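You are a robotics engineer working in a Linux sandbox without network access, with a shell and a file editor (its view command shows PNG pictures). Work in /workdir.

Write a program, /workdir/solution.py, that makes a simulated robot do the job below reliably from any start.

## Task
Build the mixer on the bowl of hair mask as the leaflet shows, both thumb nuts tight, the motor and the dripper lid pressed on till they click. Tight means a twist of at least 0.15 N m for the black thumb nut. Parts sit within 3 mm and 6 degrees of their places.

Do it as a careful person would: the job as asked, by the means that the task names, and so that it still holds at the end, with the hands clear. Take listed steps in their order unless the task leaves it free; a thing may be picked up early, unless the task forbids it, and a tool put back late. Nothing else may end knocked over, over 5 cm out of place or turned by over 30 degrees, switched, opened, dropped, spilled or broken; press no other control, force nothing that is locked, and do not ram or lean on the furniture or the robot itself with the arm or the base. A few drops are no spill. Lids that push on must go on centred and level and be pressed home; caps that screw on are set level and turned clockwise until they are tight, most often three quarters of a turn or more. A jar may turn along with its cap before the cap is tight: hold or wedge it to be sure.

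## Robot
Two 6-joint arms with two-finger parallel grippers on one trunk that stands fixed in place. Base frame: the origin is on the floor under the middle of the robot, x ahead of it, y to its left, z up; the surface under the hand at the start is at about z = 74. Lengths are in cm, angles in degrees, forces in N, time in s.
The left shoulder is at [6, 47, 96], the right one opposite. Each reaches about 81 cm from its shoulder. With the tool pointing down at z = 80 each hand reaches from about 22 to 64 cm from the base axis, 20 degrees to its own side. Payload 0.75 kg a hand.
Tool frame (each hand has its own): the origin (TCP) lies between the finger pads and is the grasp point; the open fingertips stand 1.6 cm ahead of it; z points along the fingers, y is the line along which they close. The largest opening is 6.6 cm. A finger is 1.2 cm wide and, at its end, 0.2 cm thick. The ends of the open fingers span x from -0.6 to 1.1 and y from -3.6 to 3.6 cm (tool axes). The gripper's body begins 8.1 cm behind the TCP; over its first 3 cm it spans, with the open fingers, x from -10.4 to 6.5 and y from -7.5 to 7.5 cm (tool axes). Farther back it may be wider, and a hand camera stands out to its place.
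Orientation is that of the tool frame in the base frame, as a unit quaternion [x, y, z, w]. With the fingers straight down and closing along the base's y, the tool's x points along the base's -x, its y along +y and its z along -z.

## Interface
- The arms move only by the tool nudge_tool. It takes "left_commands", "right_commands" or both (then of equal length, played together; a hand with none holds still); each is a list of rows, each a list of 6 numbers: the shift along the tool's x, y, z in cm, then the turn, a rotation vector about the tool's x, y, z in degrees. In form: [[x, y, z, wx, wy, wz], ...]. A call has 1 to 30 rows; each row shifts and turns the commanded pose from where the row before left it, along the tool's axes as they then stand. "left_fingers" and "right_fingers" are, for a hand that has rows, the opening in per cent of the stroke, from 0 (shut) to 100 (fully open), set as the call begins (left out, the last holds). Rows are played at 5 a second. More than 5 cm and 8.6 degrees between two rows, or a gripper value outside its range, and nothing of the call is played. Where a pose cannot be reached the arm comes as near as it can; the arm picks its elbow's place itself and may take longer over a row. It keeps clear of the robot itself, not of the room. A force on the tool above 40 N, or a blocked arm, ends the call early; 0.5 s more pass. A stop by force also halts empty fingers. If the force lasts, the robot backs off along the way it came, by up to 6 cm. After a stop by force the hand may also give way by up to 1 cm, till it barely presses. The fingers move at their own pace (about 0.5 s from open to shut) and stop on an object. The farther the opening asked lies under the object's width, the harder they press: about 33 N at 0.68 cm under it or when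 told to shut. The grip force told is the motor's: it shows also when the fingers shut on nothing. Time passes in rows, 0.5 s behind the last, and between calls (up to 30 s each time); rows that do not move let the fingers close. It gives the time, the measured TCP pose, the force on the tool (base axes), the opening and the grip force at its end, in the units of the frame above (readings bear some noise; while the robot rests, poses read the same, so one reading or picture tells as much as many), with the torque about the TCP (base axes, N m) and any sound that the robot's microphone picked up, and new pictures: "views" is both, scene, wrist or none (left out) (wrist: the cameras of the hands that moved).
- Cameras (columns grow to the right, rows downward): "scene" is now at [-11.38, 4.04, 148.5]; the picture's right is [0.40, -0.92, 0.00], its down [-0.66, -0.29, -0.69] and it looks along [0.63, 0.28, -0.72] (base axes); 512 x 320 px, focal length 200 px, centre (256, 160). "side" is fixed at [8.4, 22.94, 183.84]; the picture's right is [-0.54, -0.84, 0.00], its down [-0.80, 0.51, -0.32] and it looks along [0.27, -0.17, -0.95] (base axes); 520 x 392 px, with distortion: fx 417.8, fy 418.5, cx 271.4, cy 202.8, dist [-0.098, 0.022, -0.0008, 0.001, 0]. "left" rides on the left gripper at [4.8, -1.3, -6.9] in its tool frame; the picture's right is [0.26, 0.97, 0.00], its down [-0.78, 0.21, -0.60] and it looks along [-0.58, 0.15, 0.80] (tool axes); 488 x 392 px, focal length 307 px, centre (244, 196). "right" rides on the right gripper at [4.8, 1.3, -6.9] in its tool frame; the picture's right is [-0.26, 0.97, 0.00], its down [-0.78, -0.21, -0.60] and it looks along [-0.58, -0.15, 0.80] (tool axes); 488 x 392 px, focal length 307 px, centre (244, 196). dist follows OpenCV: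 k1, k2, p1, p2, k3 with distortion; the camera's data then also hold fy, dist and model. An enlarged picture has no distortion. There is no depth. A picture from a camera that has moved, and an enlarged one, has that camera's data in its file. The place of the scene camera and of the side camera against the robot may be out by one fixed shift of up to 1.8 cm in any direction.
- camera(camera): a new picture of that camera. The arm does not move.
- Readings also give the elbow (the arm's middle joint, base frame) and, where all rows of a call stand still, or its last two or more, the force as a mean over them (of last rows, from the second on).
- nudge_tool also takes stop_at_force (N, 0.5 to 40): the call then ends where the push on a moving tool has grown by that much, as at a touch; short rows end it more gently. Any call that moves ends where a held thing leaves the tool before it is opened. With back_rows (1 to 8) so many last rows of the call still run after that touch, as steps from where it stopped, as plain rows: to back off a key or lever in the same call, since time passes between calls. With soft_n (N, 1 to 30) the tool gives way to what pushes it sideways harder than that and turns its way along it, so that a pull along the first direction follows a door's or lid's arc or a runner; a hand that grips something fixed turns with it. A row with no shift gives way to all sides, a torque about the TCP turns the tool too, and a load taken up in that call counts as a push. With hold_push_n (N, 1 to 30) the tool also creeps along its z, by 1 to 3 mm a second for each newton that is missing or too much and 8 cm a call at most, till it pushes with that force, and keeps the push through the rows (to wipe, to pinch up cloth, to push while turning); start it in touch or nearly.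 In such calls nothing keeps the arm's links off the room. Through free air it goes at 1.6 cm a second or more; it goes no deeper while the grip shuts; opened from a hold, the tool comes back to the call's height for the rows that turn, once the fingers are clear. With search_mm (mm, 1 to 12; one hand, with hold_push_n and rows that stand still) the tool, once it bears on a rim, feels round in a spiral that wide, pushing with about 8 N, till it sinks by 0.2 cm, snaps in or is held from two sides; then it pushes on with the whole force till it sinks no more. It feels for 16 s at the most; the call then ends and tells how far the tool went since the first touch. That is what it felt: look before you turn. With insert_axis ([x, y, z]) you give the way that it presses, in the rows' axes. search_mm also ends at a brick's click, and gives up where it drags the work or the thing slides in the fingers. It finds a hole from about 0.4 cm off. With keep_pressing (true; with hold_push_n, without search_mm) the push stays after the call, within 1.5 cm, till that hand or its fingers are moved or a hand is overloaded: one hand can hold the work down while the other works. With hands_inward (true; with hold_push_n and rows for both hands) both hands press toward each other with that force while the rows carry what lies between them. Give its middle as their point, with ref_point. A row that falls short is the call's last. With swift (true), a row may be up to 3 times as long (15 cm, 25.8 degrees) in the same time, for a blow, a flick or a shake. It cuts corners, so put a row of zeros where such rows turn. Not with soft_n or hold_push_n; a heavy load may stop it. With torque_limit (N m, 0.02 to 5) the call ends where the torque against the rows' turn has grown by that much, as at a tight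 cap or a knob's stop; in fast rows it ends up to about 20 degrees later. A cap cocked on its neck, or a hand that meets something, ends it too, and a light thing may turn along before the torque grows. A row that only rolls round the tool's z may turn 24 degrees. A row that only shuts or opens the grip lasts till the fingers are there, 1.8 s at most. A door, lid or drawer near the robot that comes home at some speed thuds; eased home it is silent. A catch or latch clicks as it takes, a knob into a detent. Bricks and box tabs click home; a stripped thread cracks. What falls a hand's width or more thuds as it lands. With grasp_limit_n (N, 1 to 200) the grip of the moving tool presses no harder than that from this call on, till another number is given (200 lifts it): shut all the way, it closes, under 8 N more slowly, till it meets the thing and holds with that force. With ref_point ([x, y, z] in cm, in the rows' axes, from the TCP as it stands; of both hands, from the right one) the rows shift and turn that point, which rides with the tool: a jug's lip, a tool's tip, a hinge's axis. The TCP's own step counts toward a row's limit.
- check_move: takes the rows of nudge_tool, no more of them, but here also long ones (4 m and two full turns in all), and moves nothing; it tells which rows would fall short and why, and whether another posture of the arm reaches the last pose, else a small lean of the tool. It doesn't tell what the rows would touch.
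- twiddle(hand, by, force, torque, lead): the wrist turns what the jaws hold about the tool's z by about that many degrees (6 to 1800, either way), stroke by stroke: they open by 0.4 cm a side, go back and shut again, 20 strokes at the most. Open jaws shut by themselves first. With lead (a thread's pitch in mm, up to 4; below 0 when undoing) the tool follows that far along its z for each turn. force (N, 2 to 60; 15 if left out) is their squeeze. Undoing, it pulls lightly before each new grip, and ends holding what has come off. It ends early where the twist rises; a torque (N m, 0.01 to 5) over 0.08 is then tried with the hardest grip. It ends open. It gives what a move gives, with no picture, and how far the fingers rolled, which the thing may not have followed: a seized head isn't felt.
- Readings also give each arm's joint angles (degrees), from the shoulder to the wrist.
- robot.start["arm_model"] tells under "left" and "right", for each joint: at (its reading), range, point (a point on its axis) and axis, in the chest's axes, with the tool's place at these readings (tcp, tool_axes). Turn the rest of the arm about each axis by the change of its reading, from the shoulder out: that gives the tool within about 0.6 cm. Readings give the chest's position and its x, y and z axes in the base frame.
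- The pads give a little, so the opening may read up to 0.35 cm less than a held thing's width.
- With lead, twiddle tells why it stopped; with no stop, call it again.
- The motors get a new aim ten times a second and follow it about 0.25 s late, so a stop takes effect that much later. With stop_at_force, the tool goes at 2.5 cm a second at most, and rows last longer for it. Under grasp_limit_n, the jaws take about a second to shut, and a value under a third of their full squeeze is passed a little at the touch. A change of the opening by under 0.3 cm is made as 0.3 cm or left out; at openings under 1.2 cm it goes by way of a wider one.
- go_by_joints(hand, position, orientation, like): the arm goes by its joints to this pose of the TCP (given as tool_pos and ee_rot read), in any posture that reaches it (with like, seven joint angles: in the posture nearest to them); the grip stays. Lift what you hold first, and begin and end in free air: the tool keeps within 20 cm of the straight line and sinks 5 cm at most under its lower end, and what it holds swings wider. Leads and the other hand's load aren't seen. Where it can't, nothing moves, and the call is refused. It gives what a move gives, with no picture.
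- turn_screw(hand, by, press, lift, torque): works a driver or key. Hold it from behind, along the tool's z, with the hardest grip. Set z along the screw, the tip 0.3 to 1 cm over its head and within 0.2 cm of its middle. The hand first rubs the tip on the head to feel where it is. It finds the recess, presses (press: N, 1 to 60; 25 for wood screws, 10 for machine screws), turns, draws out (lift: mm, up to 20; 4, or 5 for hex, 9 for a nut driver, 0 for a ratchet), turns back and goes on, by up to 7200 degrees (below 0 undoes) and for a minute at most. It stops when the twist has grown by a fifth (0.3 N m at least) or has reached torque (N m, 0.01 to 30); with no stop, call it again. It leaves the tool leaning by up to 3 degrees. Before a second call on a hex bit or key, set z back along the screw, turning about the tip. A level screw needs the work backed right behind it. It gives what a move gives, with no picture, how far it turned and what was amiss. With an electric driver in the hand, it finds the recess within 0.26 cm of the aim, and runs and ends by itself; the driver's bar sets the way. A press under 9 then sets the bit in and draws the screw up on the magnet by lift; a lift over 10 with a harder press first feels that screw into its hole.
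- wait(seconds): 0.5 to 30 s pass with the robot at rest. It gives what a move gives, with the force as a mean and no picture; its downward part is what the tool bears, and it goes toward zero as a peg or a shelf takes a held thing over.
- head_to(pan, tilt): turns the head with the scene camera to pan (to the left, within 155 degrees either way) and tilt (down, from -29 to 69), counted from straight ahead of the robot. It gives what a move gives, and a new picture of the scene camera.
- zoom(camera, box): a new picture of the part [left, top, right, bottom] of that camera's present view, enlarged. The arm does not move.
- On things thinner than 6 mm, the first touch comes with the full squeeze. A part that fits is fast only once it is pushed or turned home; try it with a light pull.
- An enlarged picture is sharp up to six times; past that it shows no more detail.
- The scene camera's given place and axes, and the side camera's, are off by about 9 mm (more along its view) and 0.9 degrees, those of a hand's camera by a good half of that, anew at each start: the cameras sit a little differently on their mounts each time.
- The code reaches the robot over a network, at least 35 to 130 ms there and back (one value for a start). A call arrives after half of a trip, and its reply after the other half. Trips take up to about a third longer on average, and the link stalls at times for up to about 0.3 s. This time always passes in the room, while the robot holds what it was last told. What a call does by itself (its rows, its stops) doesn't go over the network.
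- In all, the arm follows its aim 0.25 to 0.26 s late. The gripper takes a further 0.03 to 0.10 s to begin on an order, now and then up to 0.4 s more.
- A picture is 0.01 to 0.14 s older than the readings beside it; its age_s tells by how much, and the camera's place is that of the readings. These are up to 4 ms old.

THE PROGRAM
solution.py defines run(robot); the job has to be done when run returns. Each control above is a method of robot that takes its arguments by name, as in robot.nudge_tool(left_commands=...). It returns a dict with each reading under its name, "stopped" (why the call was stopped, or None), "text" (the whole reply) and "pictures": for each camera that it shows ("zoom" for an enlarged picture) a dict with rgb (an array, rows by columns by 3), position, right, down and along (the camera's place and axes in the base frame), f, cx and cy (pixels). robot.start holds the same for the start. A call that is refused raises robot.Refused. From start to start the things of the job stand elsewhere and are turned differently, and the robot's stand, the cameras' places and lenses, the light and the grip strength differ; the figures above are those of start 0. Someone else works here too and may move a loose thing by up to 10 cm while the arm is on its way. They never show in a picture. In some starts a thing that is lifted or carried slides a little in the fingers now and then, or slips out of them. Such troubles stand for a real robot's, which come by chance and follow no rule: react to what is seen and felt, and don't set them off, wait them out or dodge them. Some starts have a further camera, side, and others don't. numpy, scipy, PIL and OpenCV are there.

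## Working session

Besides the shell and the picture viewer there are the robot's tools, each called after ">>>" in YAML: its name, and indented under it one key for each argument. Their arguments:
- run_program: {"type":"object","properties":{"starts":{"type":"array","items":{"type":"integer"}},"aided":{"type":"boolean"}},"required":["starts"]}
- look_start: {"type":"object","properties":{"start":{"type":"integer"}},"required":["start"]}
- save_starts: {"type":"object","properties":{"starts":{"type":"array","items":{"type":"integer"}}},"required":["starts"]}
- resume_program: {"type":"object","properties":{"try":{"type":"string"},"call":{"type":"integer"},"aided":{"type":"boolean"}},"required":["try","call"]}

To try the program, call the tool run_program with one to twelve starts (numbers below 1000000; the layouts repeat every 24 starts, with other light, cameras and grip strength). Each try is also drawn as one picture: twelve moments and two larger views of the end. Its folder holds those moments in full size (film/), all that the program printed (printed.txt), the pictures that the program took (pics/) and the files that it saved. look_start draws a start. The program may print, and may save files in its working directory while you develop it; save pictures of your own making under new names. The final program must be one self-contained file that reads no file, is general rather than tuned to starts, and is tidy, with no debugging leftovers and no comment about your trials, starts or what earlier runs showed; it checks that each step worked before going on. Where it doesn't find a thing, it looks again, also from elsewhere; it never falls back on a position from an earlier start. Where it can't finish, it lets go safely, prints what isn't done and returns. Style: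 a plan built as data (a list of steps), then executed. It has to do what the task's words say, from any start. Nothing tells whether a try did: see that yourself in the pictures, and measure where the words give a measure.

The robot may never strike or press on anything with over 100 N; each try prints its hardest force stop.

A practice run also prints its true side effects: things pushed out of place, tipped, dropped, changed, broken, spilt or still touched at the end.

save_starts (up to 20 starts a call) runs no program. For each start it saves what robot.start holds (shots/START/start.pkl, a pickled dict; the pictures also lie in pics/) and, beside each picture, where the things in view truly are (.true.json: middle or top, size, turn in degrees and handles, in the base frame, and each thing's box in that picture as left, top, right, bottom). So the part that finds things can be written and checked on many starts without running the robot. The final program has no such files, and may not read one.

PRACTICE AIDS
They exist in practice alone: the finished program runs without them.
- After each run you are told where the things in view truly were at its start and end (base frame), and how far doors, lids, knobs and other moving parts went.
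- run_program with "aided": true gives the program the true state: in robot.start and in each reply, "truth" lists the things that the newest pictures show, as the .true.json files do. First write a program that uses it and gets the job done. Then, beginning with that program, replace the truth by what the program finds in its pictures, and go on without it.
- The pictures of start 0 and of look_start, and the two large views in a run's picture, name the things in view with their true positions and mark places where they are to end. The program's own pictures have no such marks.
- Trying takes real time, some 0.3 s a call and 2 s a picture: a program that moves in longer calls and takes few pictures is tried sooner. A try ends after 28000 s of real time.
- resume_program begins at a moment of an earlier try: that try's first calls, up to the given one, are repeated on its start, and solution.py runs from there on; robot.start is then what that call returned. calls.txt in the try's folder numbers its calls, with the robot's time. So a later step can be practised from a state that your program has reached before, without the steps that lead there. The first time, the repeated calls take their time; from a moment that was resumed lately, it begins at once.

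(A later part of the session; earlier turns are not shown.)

```bash
cd /workdir; ls; wc -l src/*.py; cat solution.py; cat harness.py; cat tools/lg.sh
```

```text
__pycache__
core.py
dev.py
exp0.py
harness.py
kin0.py
pics
runs
shots
solution.py
src
start0
tools
v
   115 src/a_base.py
   199 src/b_solids.py
   150 src/c_parts.py
   222 src/d_view.py
   129 src/e_belief.py
   243 src/f_arm.py
   114 src/g_grips.py
    75 src/h_spot.py
   237 src/h_table.py
   141 src/h_takestock.py
   131 src/i_ways.py
   150 src/j_hands.py
   234 src/k_fit.py
   192 src/m_job.py
  2332 total
import sys; sys.path.insert(0,'/workdir')
from harness import *
def run(robot):
    core.run(Spy(robot))
"""Development wrappers: logging, overlays, checkpoints."""
import sys,os,time,pickle,io,json,glob
sys.path.insert(0,'/workdir')
import core
from core import *
np.set_printoptions(precision=2,suppress=True,linewidth=200)
KINDS={k.name:k for k in vars(core).values() if isinstance(k,Kind)}
TRUE={'mixer bowl':BOWL,'bowl lid':LID,'wire beater':BEATER,'grey bush':BUSH,'orange gear':ORANGE,'blue gear':BLUE,'gear cover':COVER,'black thumb nut':NUT,'cordless motor':MOTOR,'oil dripper':DRIPPER,'dripper lid':CAP,'red drip pin':PIN}
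class S: n=0; robot=None; out=None; truth=[]; pic=0; save="runs" in os.getcwd(); t0=time.time()
def log(*a):
    if S.out is None: S.out=open('log.txt','w')
    print("%4d"%S.n,*a,file=S.out,flush=True)
S.seen={}
core.print=lambda *a: (log('MISHAP',*a),print(*a))
def watch(truth):
    for t in truth:
        if t['name'] in ('cordless motor','mixer bowl','oil dripper','dripper lid','red drip pin','gear cover','bowl lid','blue gear'):
            o=S.seen.get(t['name'])
            if o is None or length(np.subtract(o['centre'],t['centre']))>0.25 or abs(wrap(o['yaw']-t['yaw']))>4:
                if o is not None and o['centre'][2]<79 and t['centre'][2]<79: log('  moved',t['name'],o['centre'],o['yaw'],'->',t['centre'],t['yaw'])
                S.seen[t['name']]=t
class Spy:
    def __init__(s,robot): s.r=robot; s.start=robot.start; s.Refused=robot.Refused; S.robot=s
    def __getattr__(s,name):
        def f(**k):
            S.n+=1
            try: r=getattr(s.r,name)(**k)
            except s.Refused as e: log('REFUSED',name,str(e)[:200]); raise
            if r.get('truth'): S.truth=r['truth']+(S.truth if k.get('camera')=='scene' and name=='zoom' else []); watch(r['truth'])
            extra=[l for l in r['text'].split('\n') if l and not l.startswith(('left_','right_','left joints','right joints','time_s','chest','head pan','zoom','scene','picture'))]
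            if r['stopped'] or (extra and name not in('zoom',)): log('   !',name,r['stopped'] or '',[e[:220] for e in extra if e!=r['stopped']])
            return r
        return f
def overlay(view,shape,frames,name):
    out=[view.outline(shape,T,500)[1] for T in frames]; px=np.vstack(out)
    if not len(px): return
    lo,hi=np.maximum(px.min(0)-25,0).astype(int),np.minimum(px.max(0)+25,view.size).astype(int)
    k=400/max(hi-lo); im=cv2.resize(view.rgb[lo[1]:hi[1],lo[0]:hi[0]],None,fx=k,fy=k,interpolation=cv2.INTER_CUBIC)
    im=(255*(im/255.)**0.75).astype(np.uint8)
    for P,c in zip(out,[(255,0,255),(0,255,255)]):
        for p in P[::1 if c[0] else 3]:
            x,y=(p-lo+0.5)*k-0.5; cv2.circle(im,(int(x*8),int(y*8)),7,c,-1,cv2.LINE_AA,3)
    os.makedirs('m',exist_ok=True); cv2.imwrite('m/%04d_%s.jpg'%(S.n,name.replace(' ','')),im[::-1,::-1,::-1])
def true_of(thing):
    c=[t for t in S.truth if TRUE.get(t['name']) is thing.kind]
    return min(c,key=lambda t:length(thing.centre-t['centre'])) if c else None
def wrap_(owner,name,after=None,before=None):
    old=getattr(owner,name)
    def new(*a,**k):
        if before: before(*a,**k)
        r=old(*a,**k)
        if after: after(r,*a,**k)
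        return r
    setattr(owner,name,new)
def on_match(fit,bench,view,kind,frame,unsure):
    d=difference(fit.frame,frame,kind.shape.centre)
    S.last='%s score %.2f seen %d step %s chi %.0f'%(kind.name,fit.score,fit.seen,d,d@np.linalg.solve(unsure,d))
    if kind.name=='fingers': log('  m',S.last)
    elif S.save: overlay(view,kind.shape,[fit.frame,frame],kind.name)
def on_measure(r,bench,arm,view,thing):
    if r is None: return
    t=true_of(thing)
    log('  m' if r else '  m FAIL',arm.side[0],S.last,*(['true',thing.centre-t['centre'],'tilt %.1f/%d'%(tilt_of(thing.frame),t['tilt'])] if t else []))
wrap_(Bench,'match',on_match); wrap_(Bench,'measure',on_measure)
wrap_(Bench,'route',lambda r,b,arm,goal,gap=None: log(' travel',arm.side,goal.round(),'short %.1f'%r[1]))
wrap_(Arm,'settle',lambda r,arm,goal,point=(0,0,0),*a,**k: log('  settle',difference(arm.frame,goal,point)))
wrap_(Arm,'fingers',lambda r,arm,gap,**k: log('  fingers',arm.side,gap,'->',arm.gap,arm.reply[arm.side+'_grip_force']))
wrap_(core.Descent,'sink',lambda r,d,h: log('  sink to %.2f at %.2f'%(h,d.height),'aside',d.aside,'off',difference(d.arm.frame,d.tool(d.height),d.thing.local[:3,3]),'F',d.arm.reply[d.arm.side+'_force'],'gap',d.arm.gap))
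def pitch(hold): return round(float(np.degrees(np.arctan2(-hold[0,2],-hold[2,2]))))
wrap_(core,'pick',before=lambda b,arm,thing,hold,width,lift: log('PICK',arm.side,thing.kind.name,'pitch',pitch(hold),'w',width,'at',thing.centre))
wrap_(core,'stage',before=lambda b,arm,frame: log('STAGE',arm.side,frame[:3,3]))
wrap_(core,'hand_over',before=lambda b,arm,o: log('PASS',arm.side,[pitch(h) for h,w in o]))
wrap_(core.Descent,'line_up',before=lambda d: log('FIT',d.arm.side,d.step.name,'pitch',pitch(d.arm.load.local)))
wrap_(core,'put_down',before=lambda b,arm: log('PUT DOWN',arm.side))
wrap_(core,'search',before=lambda b,t: log('SEARCH',t.kind.name))
wrap_(core,'check_seat',lambda r,b,arm,t,*a: log('SEAT',t.kind.name,np.array(seat_error(t,t.parent.frame@t.seat))))
def on_look_for(r,b,camera,view,thing,places,*a):
    t=true_of(thing)
    log('  spot',thing.kind.name,len(places),*(['MISSING'] if thing.missing else [thing.centre,'tilt %d'%tilt_of(thing.frame)]+(['true',thing.centre-t['centre'],t['tilt']] if t else [])),S.best)
    if thing.missing and len(places)==1 and S.save: cv2.imwrite('m/%04d_miss_%s.jpg'%(S.n,thing.kind.name.replace(' ','')),view.rgb[:,:,::-1])
wrap_(core,'look_for',on_look_for)
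wrap_(core,'sightings',lambda r,*a: setattr(S,'best',np.array([s.score for s in r[:2]])))
wrap_(core,'identify',lambda r,b,arm,t: log('IDENT',t.kind.name,t.centre,'tilt %d'%tilt_of(t.frame),*(['true',t.centre-true_of(t)['centre'],true_of(t)['tilt']] if true_of(t) else [])))
def hook(step):
    act=step.action
    def action(b,s):
        log('STEP',s.name); act(b,s); b.done.add(s.name); checkpoint(b,s.name)
    step.action=action
for _s in PLAN: hook(_s)
def resume(robot,path,upto=None):
    robot=Spy(robot); b=restore('/workdir/runs/'+path+'.pkl'); log('undone',execute(b,PLAN[:upto])); return b
os.makedirs('m',exist_ok=True) if S.save else 0
class P(pickle.Pickler):
    def persistent_id(s,o):
        if isinstance(o,Kind): return o.name
        if isinstance(o,Spy): return 'robot'
class U(pickle.Unpickler):
    def persistent_load(s,i): return S.robot if i=='robot' else KINDS[i]
def checkpoint(bench,tag):
    os.makedirs('ck',exist_ok=True)
    for a in bench.arms: a.reply={k:v for k,v in a.reply.items() if k!='pictures'}
    with open('ck/%s.pkl'%tag,'wb') as f: P(f).dump((bench,S.n))
    log('CHECKPOINT',tag,'call',S.n,'real %.0f cpu %.0f'%(time.time()-S.t0,time.process_time()),'robot',bench.left.reply['time_s'])
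def restore(path):
    bench,S.n=U(open(path,'rb')).load(); return bench
def true_things(start):
    T={}
    for f in glob.glob('/workdir/shots/%d/pics/*.true.json'%start):
        for t in json.load(open(f))['things']: T[(t['name'],tuple(t['centre']))]=t
    return list(T.values())
def _before_follow(arm,path,*a,**k): S.f0=(arm.joints.copy(),arm.aim.copy(),arm.droop.copy())
def _after_follow(r,arm,path,pace=1.0,rest=1,free=True,**k):
    with open('servo.jsonl','a') as f: f.write(json.dumps(dict(n=S.n,side=arm.side,q0=S.f0[0].tolist(),a0=S.f0[1].tolist(),droop=S.f0[2].tolist(),path=np.array(path).tolist(),aim=arm.aim.tolist(),q=arm.joints.tolist(),free=free,pace=pace,rest=rest,load=arm.load.kind.name if arm.load else None,t=arm.reply['time_s'],stop=bool(r)))+'\n')
def rejoin(b,run,n):
    """Arms' state as it was after call n of a run."""
    S.n=n
    for a in b.arms: a.note(S.robot.start)
    for l in open('/workdir/runs/%s/servo.jsonl'%run):
        d=json.loads(l)
        if d['n']<=n:
            a=b.left if d['side']=='left' else b.right; a.aim=np.array(d['aim']); a.droop=np.array(d['droop'])
def tr(*names): return [(t['name'][-5:],t['centre'],t['yaw'],t['tilt']) for t in S.truth if t['name'] in names and t['centre'][2]>78]
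wrap_(Arm,'roll',lambda r,arm,d,*a,**k: log('  roll %.0f at %.0f T %.2f F %.0f'%(d,arm.rolled,arm.twist,arm.push),*tr('bowl lid','black thumb nut')) if d>0 else 0)
wrap_(Arm,'press',lambda r,arm,goal,way,force,*a,**k: log('  press',force,'F',arm.reply[arm.side+'_force'],'at',difference(arm.frame,goal)))
_t=core.tighten
def _tighten(arm):
    old=arm.play
    def play(*a,**k): r=old(*a,**k); log('   tighten at %.0f T %.2f F %.0f'%(arm.rolled,arm.twist,arm.push),*tr('bowl lid')); return r
    arm.play=play
    try: return _t(arm)
    finally: del arm.play
core.tighten=_tighten
#!/bin/bash
# last run's log without routine lines
d=$(ls -d /workdir/runs/*${S:+_start$S} | tail -1); echo $d
grep -v -e "m fingers" -e " hidden" -e "travel .*short -" ${X:+-e "$X"} $d/log.txt | cut -c1-${W:-175} | tail -n ${1:-60}
```

```bash
cd /workdir; cat src/a_base.py src/b_solids.py src/c_parts.py
```

```text
from collections import Counter
from contextlib import contextmanager, suppress
from dataclasses import dataclass, field
from functools import cache
from itertools import islice, product

import cv2
import numpy as np
from scipy.spatial import ConvexHull, cKDTree
from scipy.spatial.transform import Rotation

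cv2.setNumThreads(1)

# ---------------------------------------------------------------- frames (cm, degrees)

UP = np.array([0.0, 0.0, 1.0])
TABLE_Z = 74.0
BOARD_Z = 74.8


def turn(axis, degrees):
    """Rotation about x, y or z (0, 1, 2) as a 4 x 4 frame; an array of angles gives a stack."""
    angle = np.radians(degrees)
    frame = np.zeros(np.shape(angle) + (4, 4))
    i, j = (axis + 1) % 3, (axis + 2) % 3
    frame[..., axis, axis] = frame[..., 3, 3] = 1
    frame[..., i, i] = frame[..., j, j] = np.cos(angle)
    frame[..., j, i] = np.sin(angle)
    frame[..., i, j] = -np.sin(angle)
    return frame


def shift(x=0.0, y=0.0, z=0.0):
    frame = np.eye(4)
    frame[:3, 3] = x, y, z
    return frame


def make_frame(rotation, position):
    frame = np.eye(4)
    frame[:3, :3], frame[:3, 3] = rotation, position
    return frame


def inverse(frame):
    return np.linalg.inv(frame)


def carry(frame, points):
    return np.asarray(points, float) @ frame[:3, :3].T + frame[:3, 3]


def unit(vectors):
    return vectors / np.maximum(np.linalg.norm(vectors, axis=-1, keepdims=True), 1e-12)


def length(vector):
    return float(np.linalg.norm(vector))


def cross(a, b):
    return a[..., [1, 2, 0]] * b[..., [2, 0, 1]] - a[..., [2, 0, 1]] * b[..., [1, 2, 0]]


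def rotation_of(vector):
    return cv2.Rodrigues(np.radians(np.asarray(vector, float)))[0]


def vector_of(rotation):
    return Rotation.from_matrix(rotation).as_rotvec(degrees=True)


def turn_between(a, b):
    """The shortest rotation vector that takes direction a to direction b."""
    axis = cross(unit(a), unit(b))
    return unit(axis) * np.degrees(np.arctan2(length(axis), unit(a) @ unit(b)))


def nudged(frame, step, pivot=None):
    """The frame shifted by step[:3] and turned by step[3:] about a pivot, all in outer axes."""
    pivot = frame[:3, 3] if pivot is None else pivot
    rotation = rotation_of(step[3:])
    return make_frame(rotation @ frame[:3, :3], rotation @ (frame[:3, 3] - pivot) + pivot + step[:3])


def difference(frame, other, point=(0, 0, 0)):
    """Shift of a body point and turn that lead from other to frame."""
    return np.r_[carry(frame, point) - carry(other, point), vector_of(frame[:3, :3] @ other[:3, :3].T)]


def tilt_of(frame):
    return float(np.degrees(np.arccos(np.clip(frame[2, 2], -1, 1))))


def yaw_of(frame):
    return float(np.degrees(np.arctan2(frame[1, 0] - frame[0, 1], frame[0, 0] + frame[1, 1])))


def wrap(degrees, period=360.0):
    return (degrees + period / 2) % period - period / 2


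def levelled(frame):
    return shift(*frame[:3, 3]) @ turn(2, yaw_of(frame))


def cheapest(costs):
    return np.unravel_index(np.argmin(costs), np.shape(costs))


def ring(radius, count, phase=0.0):
    angles = np.radians(phase + np.arange(count) * 360 / count)
    return radius * np.c_[np.cos(angles), np.sin(angles)]


# ---------------------------------------------------------------- solids


def strokes(starts, ends, spacing):
    """Points and directions along straight edges."""
    span = np.linalg.norm(ends - starts, axis=1)
    counts = np.maximum(np.round(span / spacing).astype(int), 1)
    index = np.repeat(np.arange(len(starts)), counts)
    share = (np.arange(len(index)) - np.repeat(np.cumsum(counts) - counts, counts) + 0.5) / counts[index]
    return starts[index] + share[:, None] * (ends - starts)[index], unit(ends - starts)[index], index


class Lathe:
    """A turned solid. The profile runs anticlockwise through (radius, height, weight of that edge)."""

    def __init__(self, profile, colour, frame=None, outline=1.0):
        profile = np.array(profile, float)
        self.corners, self.weights = profile[:, :2], profile[:, 2]
        self.steps = np.roll(self.corners, -1, 0) - self.corners
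        self.walls = (self.corners[:, 0] + np.roll(self.corners[:, 0], -1)) > 1e-6
        self.colour, self.outline = colour, outline
        self.frame = np.eye(4) if frame is None else frame
        self.back = inverse(self.frame)
        self.hull = carry(self.frame, [(*xy, z) for r, z in self.corners for xy in ring(r, 16)])

    def edges(self, eye, spacing):
        eye = carry(self.back, eye)
        found = []
        for (radius, z), weight in zip(self.corners, self.weights):
            if weight > 0:
                xy = ring(1.0, max(int(2 * np.pi * radius / spacing), 12), 7.0)
                flat = np.zeros(len(xy))
                found.append((np.c_[radius * xy, flat + z], np.c_[-xy[:, 1], xy[:, 0], flat], flat + weight))
        sides = (self.steps[:, 1] > 0.5 * spacing) & self.walls & (self.outline > 0)
        start, step = self.corners[sides], self.steps[sides]
        cosine = (start[:, 0] + step[:, 0] / step[:, 1] * (eye[2] - start[:, 1])) / max(length(eye[:2]), 1e-6)
        seen = np.abs(cosine) < 0.97
        if seen.any():
            start, end = np.tile(start[seen], (2, 1)), np.tile((start + step)[seen], (2, 1))
            angle = np.arctan2(eye[1], eye[0]) + np.r_[np.arccos(cosine[seen]), -np.arccos(cosine[seen])]
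            way = np.c_[np.cos(angle), np.sin(angle)]
            points, along, _ = strokes(np.c_[way * start[:, :1], start[:, 1]], np.c_[way * end[:, :1], end[:, 1]], spacing)
            found.append((points, along, np.full(len(points), self.outline)))
        return [(carry(self.frame, p), d @ self.frame[:3, :3].T, w) for p, d, w in found]

    def hit(self, eye, rays):
        """How far along each ray the solid begins."""
        eye, rays = carry(self.back, eye), rays @ self.frame[:3, :3]
        (r, z), (dr, dz) = self.corners[self.walls].T, self.steps[self.walls].T
        flat = np.abs(dz) < 1e-6
        rise = np.where(np.abs(rays[:, 2:]) < 1e-9, 1e-9, rays[:, 2:])
        a0, b0, c0 = (rays[:, :2] ** 2).sum(1)[:, None], (rays[:, :2] @ eye[:2])[:, None], eye[:2] @ eye[:2]
        t = (z[flat] - eye[2]) / rise
        share = (np.sqrt(np.maximum(a0 * t * t + 2 * b0 * t + c0, 0)) - r[flat]) / dr[flat]
        nearest = np.where((share >= 0) & (share <= 1) & (t > 0), t, np.inf).min(1, initial=np.inf)
        r, z, slope, dz = r[~flat], z[~flat], dr[~flat] / dz[~flat], dz[~flat]
        m, k = r + slope * (eye[2] - z), slope * rise
        a, b, c = a0 - k * k + 1e-12, b0 - m * k, c0 - m * m
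        square = b * b - a * c
        root = np.sqrt(np.maximum(square, 0))
        for t in ((-b - root) / a, (-b + root) / a):
            share = (eye[2] + t * rise - z) / dz
            good = (square > 0) & (share >= 0) & (share <= 1) & (t > 0)
            nearest = np.minimum(nearest, np.where(good, t, np.inf).min(1, initial=np.inf))
        return nearest

    def distance(self, points):
        points = carry(self.back, points)
        r = np.hypot(points[:, :1], points[:, 1:2]) - self.corners[self.walls, 0]
        z = points[:, 2:] - self.corners[self.walls, 1]
        dr, dz = self.steps[self.walls].T
        share = np.clip((r * dr + z * dz) / (dr * dr + dz * dz), 0, 1)
        gap = np.sqrt(((r - share * dr) ** 2 + (z - share * dz) ** 2).min(1))
        crossings = ((z >= 0) != (z >= dz)) & (r < z * dr / np.where(dz == 0, 1, dz))
        return np.where(crossings.sum(1) % 2 == 1, -gap, gap)


class Block:
    """A convex solid round the given corners."""

    def __init__(self, corners, colour, weight=1.0):
        self.hull, self.colour = np.array(corners, float), colour
        hull = ConvexHull(self.hull)
        self.planes = hull.equations[np.unique(hull.equations.round(4), axis=0, return_index=True)[1]]
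        ends = [(np.delete(face, k), i, j) for i, face in enumerate(hull.simplices)
                for k, j in enumerate(hull.neighbors[i]) if i < j and hull.equations[i, :3] @ hull.equations[j, :3] < 0.999]
        self.ends = self.hull[np.array([e[0] for e in ends])]
        self.faces = hull.equations[np.array([e[1:] for e in ends])]
        self.weight = weight

    def edges(self, eye, spacing):
        facing = (self.faces @ np.r_[eye, 1] > 0).sum(1)
        if self.weight == 0 or not facing.any():
            return []
        points, along, index = strokes(self.ends[facing > 0, 0], self.ends[facing > 0, 1], spacing)
        sharp = 1 - (self.faces[:, 0, :3] * self.faces[:, 1, :3]).sum(1)
        return [(points, along, self.weight * np.where(facing == 1, 1, np.minimum(sharp, 1))[facing > 0][index])]

    def hit(self, eye, rays):
        height, closing = self.planes @ np.r_[eye, 1], rays @ self.planes[:, :3].T
        t = -height / np.where(np.abs(closing) < 1e-9, 1e-9, closing)
        enter, leave = np.where(closing < 0, t, 0).max(1), np.where(closing >= 0, t, np.inf).min(1)
        return np.where((enter > 0) & (enter < leave), enter, np.inf)

    def distance(self, points):
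        return (points @ self.planes[:, :3].T + self.planes[:, 3]).max(1)


class Trace:
    """Edges without a body: a closed line of corners at some height, or a circle."""

    colour = None

    def __init__(self, outline, z, weight=1.0, keep=None):
        self.hull = np.c_[outline, np.full(len(outline), z)]
        self.keep = np.arange(len(outline)) if keep is None else np.array(keep)
        self.weight = weight

    def edges(self, eye, spacing):
        starts, ends = self.hull[self.keep], np.roll(self.hull, -1, 0)[self.keep]
        points, along, _ = strokes(starts, ends, spacing)
        stride = max(int(len(points) * spacing / np.linalg.norm(ends - starts, axis=1).sum()), 1)
        stride -= 1 - stride % 2
        return [(points[::stride], along[::stride], np.full(len(points[::stride]), self.weight))]


class Bore(Trace):
    """A round hole in a level face; rims are (radius, depth, weight), from the face down."""

    def __init__(self, x, y, z, rims):
        super().__init__(ring(rims[0][0], 8) + (x, y), z)
        self.middle, self.rims = np.array([x, y, z]), rims

    def edges(self, eye, spacing):
        eye, found = eye - self.middle, []
        for k, (radius, depth, weight) in enumerate(self.rims if eye[2] > 0 else ()):
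            xy = ring(1.0, max(int(2 * np.pi * radius / spacing), 12), 7.0)
            points = np.c_[radius * xy, np.full(len(xy), -depth)]
            keep = np.ones(len(xy), bool)
            for wide, level, _ in self.rims[:k]:
                keep &= np.linalg.norm(points[:, :2] + (eye - points)[:, :2] * (depth - level) / (eye[2] + depth), axis=1) < wide
            points = points + (eye - points) * depth / (eye[2] + depth) + self.middle
            found.append((points[keep], np.c_[-xy[:, 1], xy[:, 0], 0 * xy[:, 0]][keep], np.full(keep.sum(), weight)))
        return found


def circle(x, y, z, radius, weight=1.0):
    return Trace(ring(radius, 72) + (x, y), z, weight)


def prism(outline, low, high, colour, weight=1.0):
    return Block([(*xy, z) for xy in outline for z in (low, high)], colour, weight)


def box(x, y, z, colour=None, weight=1.0):
    return Block([(a, b, c) for a in x for b in y for c in z], colour, weight)


def rod(start, end, radius, colour, outline=1.0):
    way = np.subtract(end, start)
    frame = make_frame(rotation_of(turn_between(UP, way)), start)
    return Lathe([(0, 0, 0), (radius, 0, 0), (radius, length(way), 0), (0, length(way), 0)], colour, frame, outline)


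class Shape:
    """Solids and traces that make up one rigid thing. Glass solids hide nothing."""

    def __init__(self, *pieces):
        self.pieces = pieces
        self.solids = [p for p in pieces if not isinstance(p, Trace)]
        self.opaque = [p for p in self.solids if p.colour != "glass"]
        self.hull = np.vstack([p.hull for p in pieces])
        self.centre = (self.hull.min(0) + self.hull.max(0)) / 2
        self.half = np.ptp(self.hull, axis=0) / 2
        self.radius = float(np.linalg.norm(self.hull - self.centre, axis=1).max())

    def edges(self, eye, spacing):
        found = [e for piece in self.pieces for e in piece.edges(eye, spacing)]
        return [np.concatenate(column) for column in zip(*found)]

    def hit(self, eye, rays):
        return np.array([solid.hit(eye, rays) for solid in self.opaque])

    def distance(self, points):
        return np.min([solid.distance(points) for solid in self.solids], axis=0)


def depth_along(bodies, eye, rays):
    """How far each ray runs before it meets one of the (shape, frame) bodies."""
    depth = np.full(len(rays), np.inf)
    for shape, frame in bodies:
        centre = carry(frame, shape.centre) - eye
        near = centre @ centre - np.maximum(rays @ centre, 0) ** 2 < shape.radius ** 2
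        if near.any():
            found = shape.hit(carry(inverse(frame), eye), rays[near] @ frame[:3, :3]).min(0, initial=np.inf)
            depth[near] = np.minimum(depth[near], found)
    return depth


# ---------------------------------------------------------------- the parts and the hand


@dataclass(eq=False)
class Kind:
    """A sort of part. Its z axis points up once it is fitted."""

    name: str
    shape: Shape
    bands: tuple = ()        # (radius, low, high) of the round stretches that the fingers may take
    handle: tuple = (0, 0)   # where the axis of those stretches lies
    period: float = 0.0      # the turn after which it looks the same; 0 for a plain turned part
    keyed: bool = False      # it has to be fitted at a given turn
    stands: bool = True      # it may be set down upright on the way
    heft: float = 0.0        # how much it matters to hold it near its middle
    least: float = 0.33      # the share of its edges that must be found in a picture
    finest: float = 70.0     # pixels to the centimetre, beyond which its facets show
    rests: tuple = (0,)      # the tilts at which it may lie
    face: tuple = ()         # the gap of the fingertips and the height at which they press it home
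    lift: float = 3.0        # how far it has to go straight up when it is taken


def toothed(count, root, tip, height, colour):
    tooth = [(root, -0.12, 0), (tip, -0.051, 0), (tip, 0.051, 0), (root, 0.12, 0)]
    outline = np.vstack([carry(turn(2, 360 * k / count), tooth)[:, :2] for k in range(count)])
    return Lathe([(0.3, 0, 0), (tip, 0, 0), (tip, height, 0), (0.3, height, 0)], colour, outline=0), Trace(outline, height)


def post(x, y, foot, wide, shoulder, slim, top, colour, chamfer=0.1):
    return Lathe([(0, foot, 0), (wide, foot, 0.5), (wide, shoulder, 0.5), (slim, shoulder, 0.5), (slim, top - chamfer, 0.4),
                  (slim - chamfer, top, 1), (0, top, 0)], colour, shift(x, y))


SHAFTS = ((2.2, 0.0), (-2.2, 0.0))
STUDS = ((5.5, 0.4), (-5.5, 0.4))
DRIVE = (1.2, 3.72)
SPOUT = (0.0, -5.5)
WIRE = ((0.63, 0, 0.44), (1.93, 0, 0.82), (1.93, 0, 4.55), (0.3, 0, 5.98))

BOWL = Kind("bowl", Shape(
    Lathe([(0, 0, 0), (6.3, 0, 0.5), (7.8, 8.0, 1), (7.8, 8.6, 1), (7.8, 8.8, 0.2), (7.4, 8.8, 0.2), (6.4, 1.5, 0), (0, 1.5, 0)],
          "glass", outline=0),
    Lathe([(0, 1.5, 0), (6.4, 1.5, 0), (6.54, 2.13, 1), (0, 2.13, 0)], "mask", outline=0),
    *[Lathe([(0, 2.13, 0), (0.3, 2.13, 1), (0.3, 3.52, 2), (0.14, 3.72, 3), (0, 3.72, 0)], "steel", shift(x, y), 2) for x, y in SHAFTS]),
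    period=180, keyed=True)
BEATER = Kind("beater", Shape(
    Lathe([(0, 0, 0), (0.63, 0, 1), (0.63, 2.55, 0.5), (0.3, 3.03, 0.3), (0.3, 10.27, 1), (0.17, 10.4, 2), (0, 10.4, 0)], "steel"),
    *[rod(carry(turn(2, a), p), carry(turn(2, a), q), 0.095, "steel", 0.5) for a in (0, 90, 180, 270) for p, q in zip(WIRE, WIRE[1:])]),
    bands=((0.3, 6.4, 10.3),), period=90, stands=False, heft=0.05, rests=(0, 101))
LID = Kind("lid", Shape(
    Lathe([(0, -1.27, 0), (7.3, -1.27, 0), (7.3, -0.45, 0), (8, -0.45, 0.5), (8, 0, 1), (0, 0, 0)], "cream"),
    *[Bore(x, y, 0, [(0.88, 0, 2), (0.79, 0.1, 2)]) for x, y in SHAFTS], Bore(*SPOUT, 0, [(0.82, 0, 2), (0.73, 0.1, 2)]),
    *[post(x, y, 0, 0.6, 2.83, 0.3, 4.13, "cream") for x, y in STUDS], post(*DRIVE, 0, 0.8, 0.9, 0.4, 3.24, "cream")),
    bands=((0.4, 0.9, 3.14),), handle=DRIVE, period=360, keyed=True)
BUSH = Kind("bush", Shape(
    Lathe([(0.323, 0, 0.5), (0.637, 0, 0.5), (0.757, 0.12, 0.5), (0.757, 0.49, 0.5), (1.1, 0.49, 1), (1.1, 1.4, 1), (0.323, 1.4, 1)], "grey")),
    bands=((1.1, 0.49, 1.4),), rests=(0, 49, 90, 180))
ORANGE = Kind("orange gear", Shape(
    *toothed(28, 2.02, 2.33, 0.7, "orange"), Lathe([(0.323, 0.7, 0), (0.9, 0.7, 1), (0.9, 1.6, 2), (0.323, 1.6, 2)], "orange", outline=2)),
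    bands=((0.9, 0.7, 1.6), (2.15, 0, 0.7)), period=360 / 28, rests=(0, 24, 148, 180))
BLUE = Kind("blue gear", Shape(
    *toothed(20, 1.42, 1.73, 0.7, "blue"), Lathe([(0.423, 0.7, 0), (0.8, 0.7, 0.5), (0.8, 2.6, 1), (0.423, 2.6, 1)], "blue")),
    bands=((0.8, 0.7, 2.6), (1.55, 0, 0.7)), period=360 / 20, rests=(0, 26, 112, 180))
COVER = Kind("cover", Shape(
    prism([(s * x, y) for s in (1, -1) for x, y in ((4.61, -3.0), (6.62, -1.21), (6.62, 2.39), (2.8, 6.42))], 0, 3.26, "green"),
    Lathe([(2.25, 3.26, 0.5), (2.585, 3.26, 0.5), (2.585, 4.8, 1), (2.25, 4.8, 1)], "green", shift(*DRIVE)),
    circle(*DRIVE, 3.26, 0.96), *[circle(x, y, 3.26, 0.36, 2) for x, y in STUDS]),
    bands=((2.585, 3.26, 4.8),), handle=DRIVE, period=360, keyed=True)
NUT = Kind("thumb nut", Shape(
    Lathe([(0.328, 0.1, 0.5), (0.44, 0, 0.5), (0.717, 0, 1), (0.717, 0.706, 0.5), (0.98, 0.706, 0.3), (1.08, 0.81, 0.7), (1.08, 2.0, 1),
           (0.328, 2.0, 1)], "black")),
    bands=((1.09, 0.81, 2.0), (0.717, 0, 0.7)), finest=50, rests=(0, 90, 180))
MOTOR = Kind("motor", Shape(
    Lathe([(0, 0.8, 0), (1.09, 0.8, 0), (1.09, 0, 0.7), (2.045, 0, 0.5), (2.2, 0.155, 0.7), (2.2, 6.21, 0), (0, 6.21, 0)], "cream"),
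    Lathe([(0, 6.21, 0), (2.2, 6.21, 1), (2.2, 7.4, 1), (0, 7.4, 0)], "green"),
    Lathe([(0, 7.4, 0), (2.2, 7.4, 0), (2.2, 8.78, 0.3), (1.774, 9.4, 0.5), (0, 9.4, 0)], "cream"),
    Lathe([(0, 9.4, 0), (1.084, 9.4, 1), (1.084, 9.7, 0.7), (0, 9.8, 0)], "green")),
    bands=((2.2, 0.2, 8.75),), heft=0.25, rests=(0, 90, 180), face=(3.2, 9.4))
DRIPPER = Kind("dripper", Shape(
    Lathe([(0.29, 0, 1), (0.545, 0, 0.5), (0.693, 0.15, 0.5), (0.693, 1.2, 0.7), (1.09, 1.2, 1), (1.9, 3.0, 0.5), (1.9, 6.2, 1),
           (1.6, 6.2, 1), (1.6, 3.1, 0), (0.29, 1.3, 0)], "yellow")),
    bands=((1.9, 3.0, 6.2), (0.693, 0.15, 1.2)), stands=False, heft=0.05, rests=(0, 66, 90, 180))
CAP = Kind("dripper lid", Shape(
    Lathe([(0.282, 0, 0.3), (1.45, 0, 0.3), (1.55, 0.5, 0), (2.0, 0.5, 1), (2.0, 1.5, 1), (0.485, 1.5, 1.5), (0.282, 1.3, 1.5)], "white")),
    bands=((2.0, 0.5, 1.5),), rests=(0, 24, 180), face=(2.2, 1.5))
PIN = Kind("drip pin", Shape(
    Lathe([(0, 0, 0), (0.15, 0, 0.5), (0.25, 0.1, 0.5), (0.25, 5.52, 0), (0, 5.52, 0)], "steel"),
    Lathe([(0, 5.52, 0), (0.75, 5.52, 1), (0.75, 7.04, 0.7), (0.6, 7.2, 0.7), (0, 7.2, 0)], "red")),
    bands=((0.75, 5.52, 7.05), (0.25, 0.5, 5.5)), stands=False, rests=(0, 86), lift=6.5)
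PLANK = box((-13.5, 13.5), (-15.5, 15.5), (0, 0.8), "wood")
PEG_BOARD = Kind("board with pegs", Shape(PLANK, *[rod((x, -11, 0.8), (x, -11, 2.8), 0.28, "wood", 6) for x in (2, 9.5)]), period=360, keyed=True)
HOLDER_BOARD = Kind("board with holders", Shape(
    PLANK, box((-10.6, -7.4), (9.4, 12.6), (0.8, 2.2), "wood", 3), box((4.9, 7.1), (9.9, 12.1), (0.8, 6.6), "wood", 3)), period=360, keyed=True)
LEAFLET = Kind("leaflet", Shape(*[Block([(x, y, z) for y in (-21, 21) for x, z in ((0, 0), (13.5, 26.5), (back, 0))], "white", weight)
                                  for back, weight in ((0.3, 1), (13.5, 0))]), period=90, keyed=True)
BOARDS = (HOLDER_BOARD, PEG_BOARD)
PIN_IN_HOLDER = shift(6, 11, 1.1)
STEADY = (*BOARDS, LEAFLET, BOWL)   # these stand flat on the table
STOCK = (*BOARDS, LEAFLET, BOWL, LID, COVER, MOTOR, DRIPPER, ORANGE, ORANGE, BLUE, PIN, CAP, NUT, NUT, BUSH, BUSH, BEATER, BEATER)

TIP = 1.64
PAD = np.array([0.3, 0.0, 0.7])
STROKE = 6.6
FINGER = ((TIP, -0.155, 0.837, 0.0, 0.156), (-3.0, -1.83, 1.75, 0.47, 2.21), (-4.4, -2.3, 2.1, 0.6, 3.1), (-8.1, -2.0, 2.6, 0.6, 3.4))
PALM = (((-2.3, 2.7), (-7.5, 7.5), (-10.6, -8.1)), ((2.7, 6.5), (-2.6, 2.6), (-9.6, -6.5)),
        ((-10.4, -2.3), (-2.4, 2.4), (-14.5, -9.0)), ((-3.2, 3.2), (-3.6, 3.6), (-22.0, -10.6)))


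def finger_blocks(gap, sections, grown=0.0):
    return [Block([(x, side * (gap / 2 + y), z + grown) for z, x0, x1, y0, y1 in sections
                   for x in (x0 - grown, x1 + grown) for y in (y0, y1 + grown)], "black") for side in (1, -1)]


@cache
def hand_shape(gap):
    """The hand with its fingers at a gap, a little larger than life."""
    return Shape(*finger_blocks(gap, FINGER[:2], 0.04), *finger_blocks(gap, FINGER[1:], 0.1), *[box(*sides, "black") for sides in PALM])


@cache
def fingertips(gap):
    """The front parts of the fingers, with only the edges that are really there."""
    blocks = finger_blocks(gap, FINGER[:2])
    for block in blocks:
        real = block.ends[:, :, 2].max(1) > 0
        block.ends, block.faces = block.ends[real], block.faces[real]
    return Shape(*blocks)


def fill(low, high, radius):
    """Middles of a row of balls that just fills a stretch."""
    inner = max(high - low - 2 * radius, 0)
    return (low + high) / 2 + np.linspace(-inner / 2, inner / 2, int(np.ceil(inner / (1.5 * radius))) + 1)


@cache
def hand_balls(gap):
    """Rows of x, y, z and radius that fill the hand."""
    balls, z = [], TIP - 0.1
    while z > -8:
        x0, x1, y0, y1 = (np.interp(-z, [-row[0] for row in FINGER], [row[k] for row in FINGER]) for k in range(1, 5))
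        radius = (y1 - y0) / 2
        balls += [(x, side * (gap / 2 + y0 + radius), z, radius) for x in fill(x0, x1, radius) for side in (1, -1)]
        z -= 1.6 * radius
    for sides in PALM:
        radius = min(high - low for low, high in sides) / 2
        balls += [(*middle, 1.1 * radius) for middle in product(*[fill(low, high, radius) for low, high in sides])]
    return np.array(balls)
```

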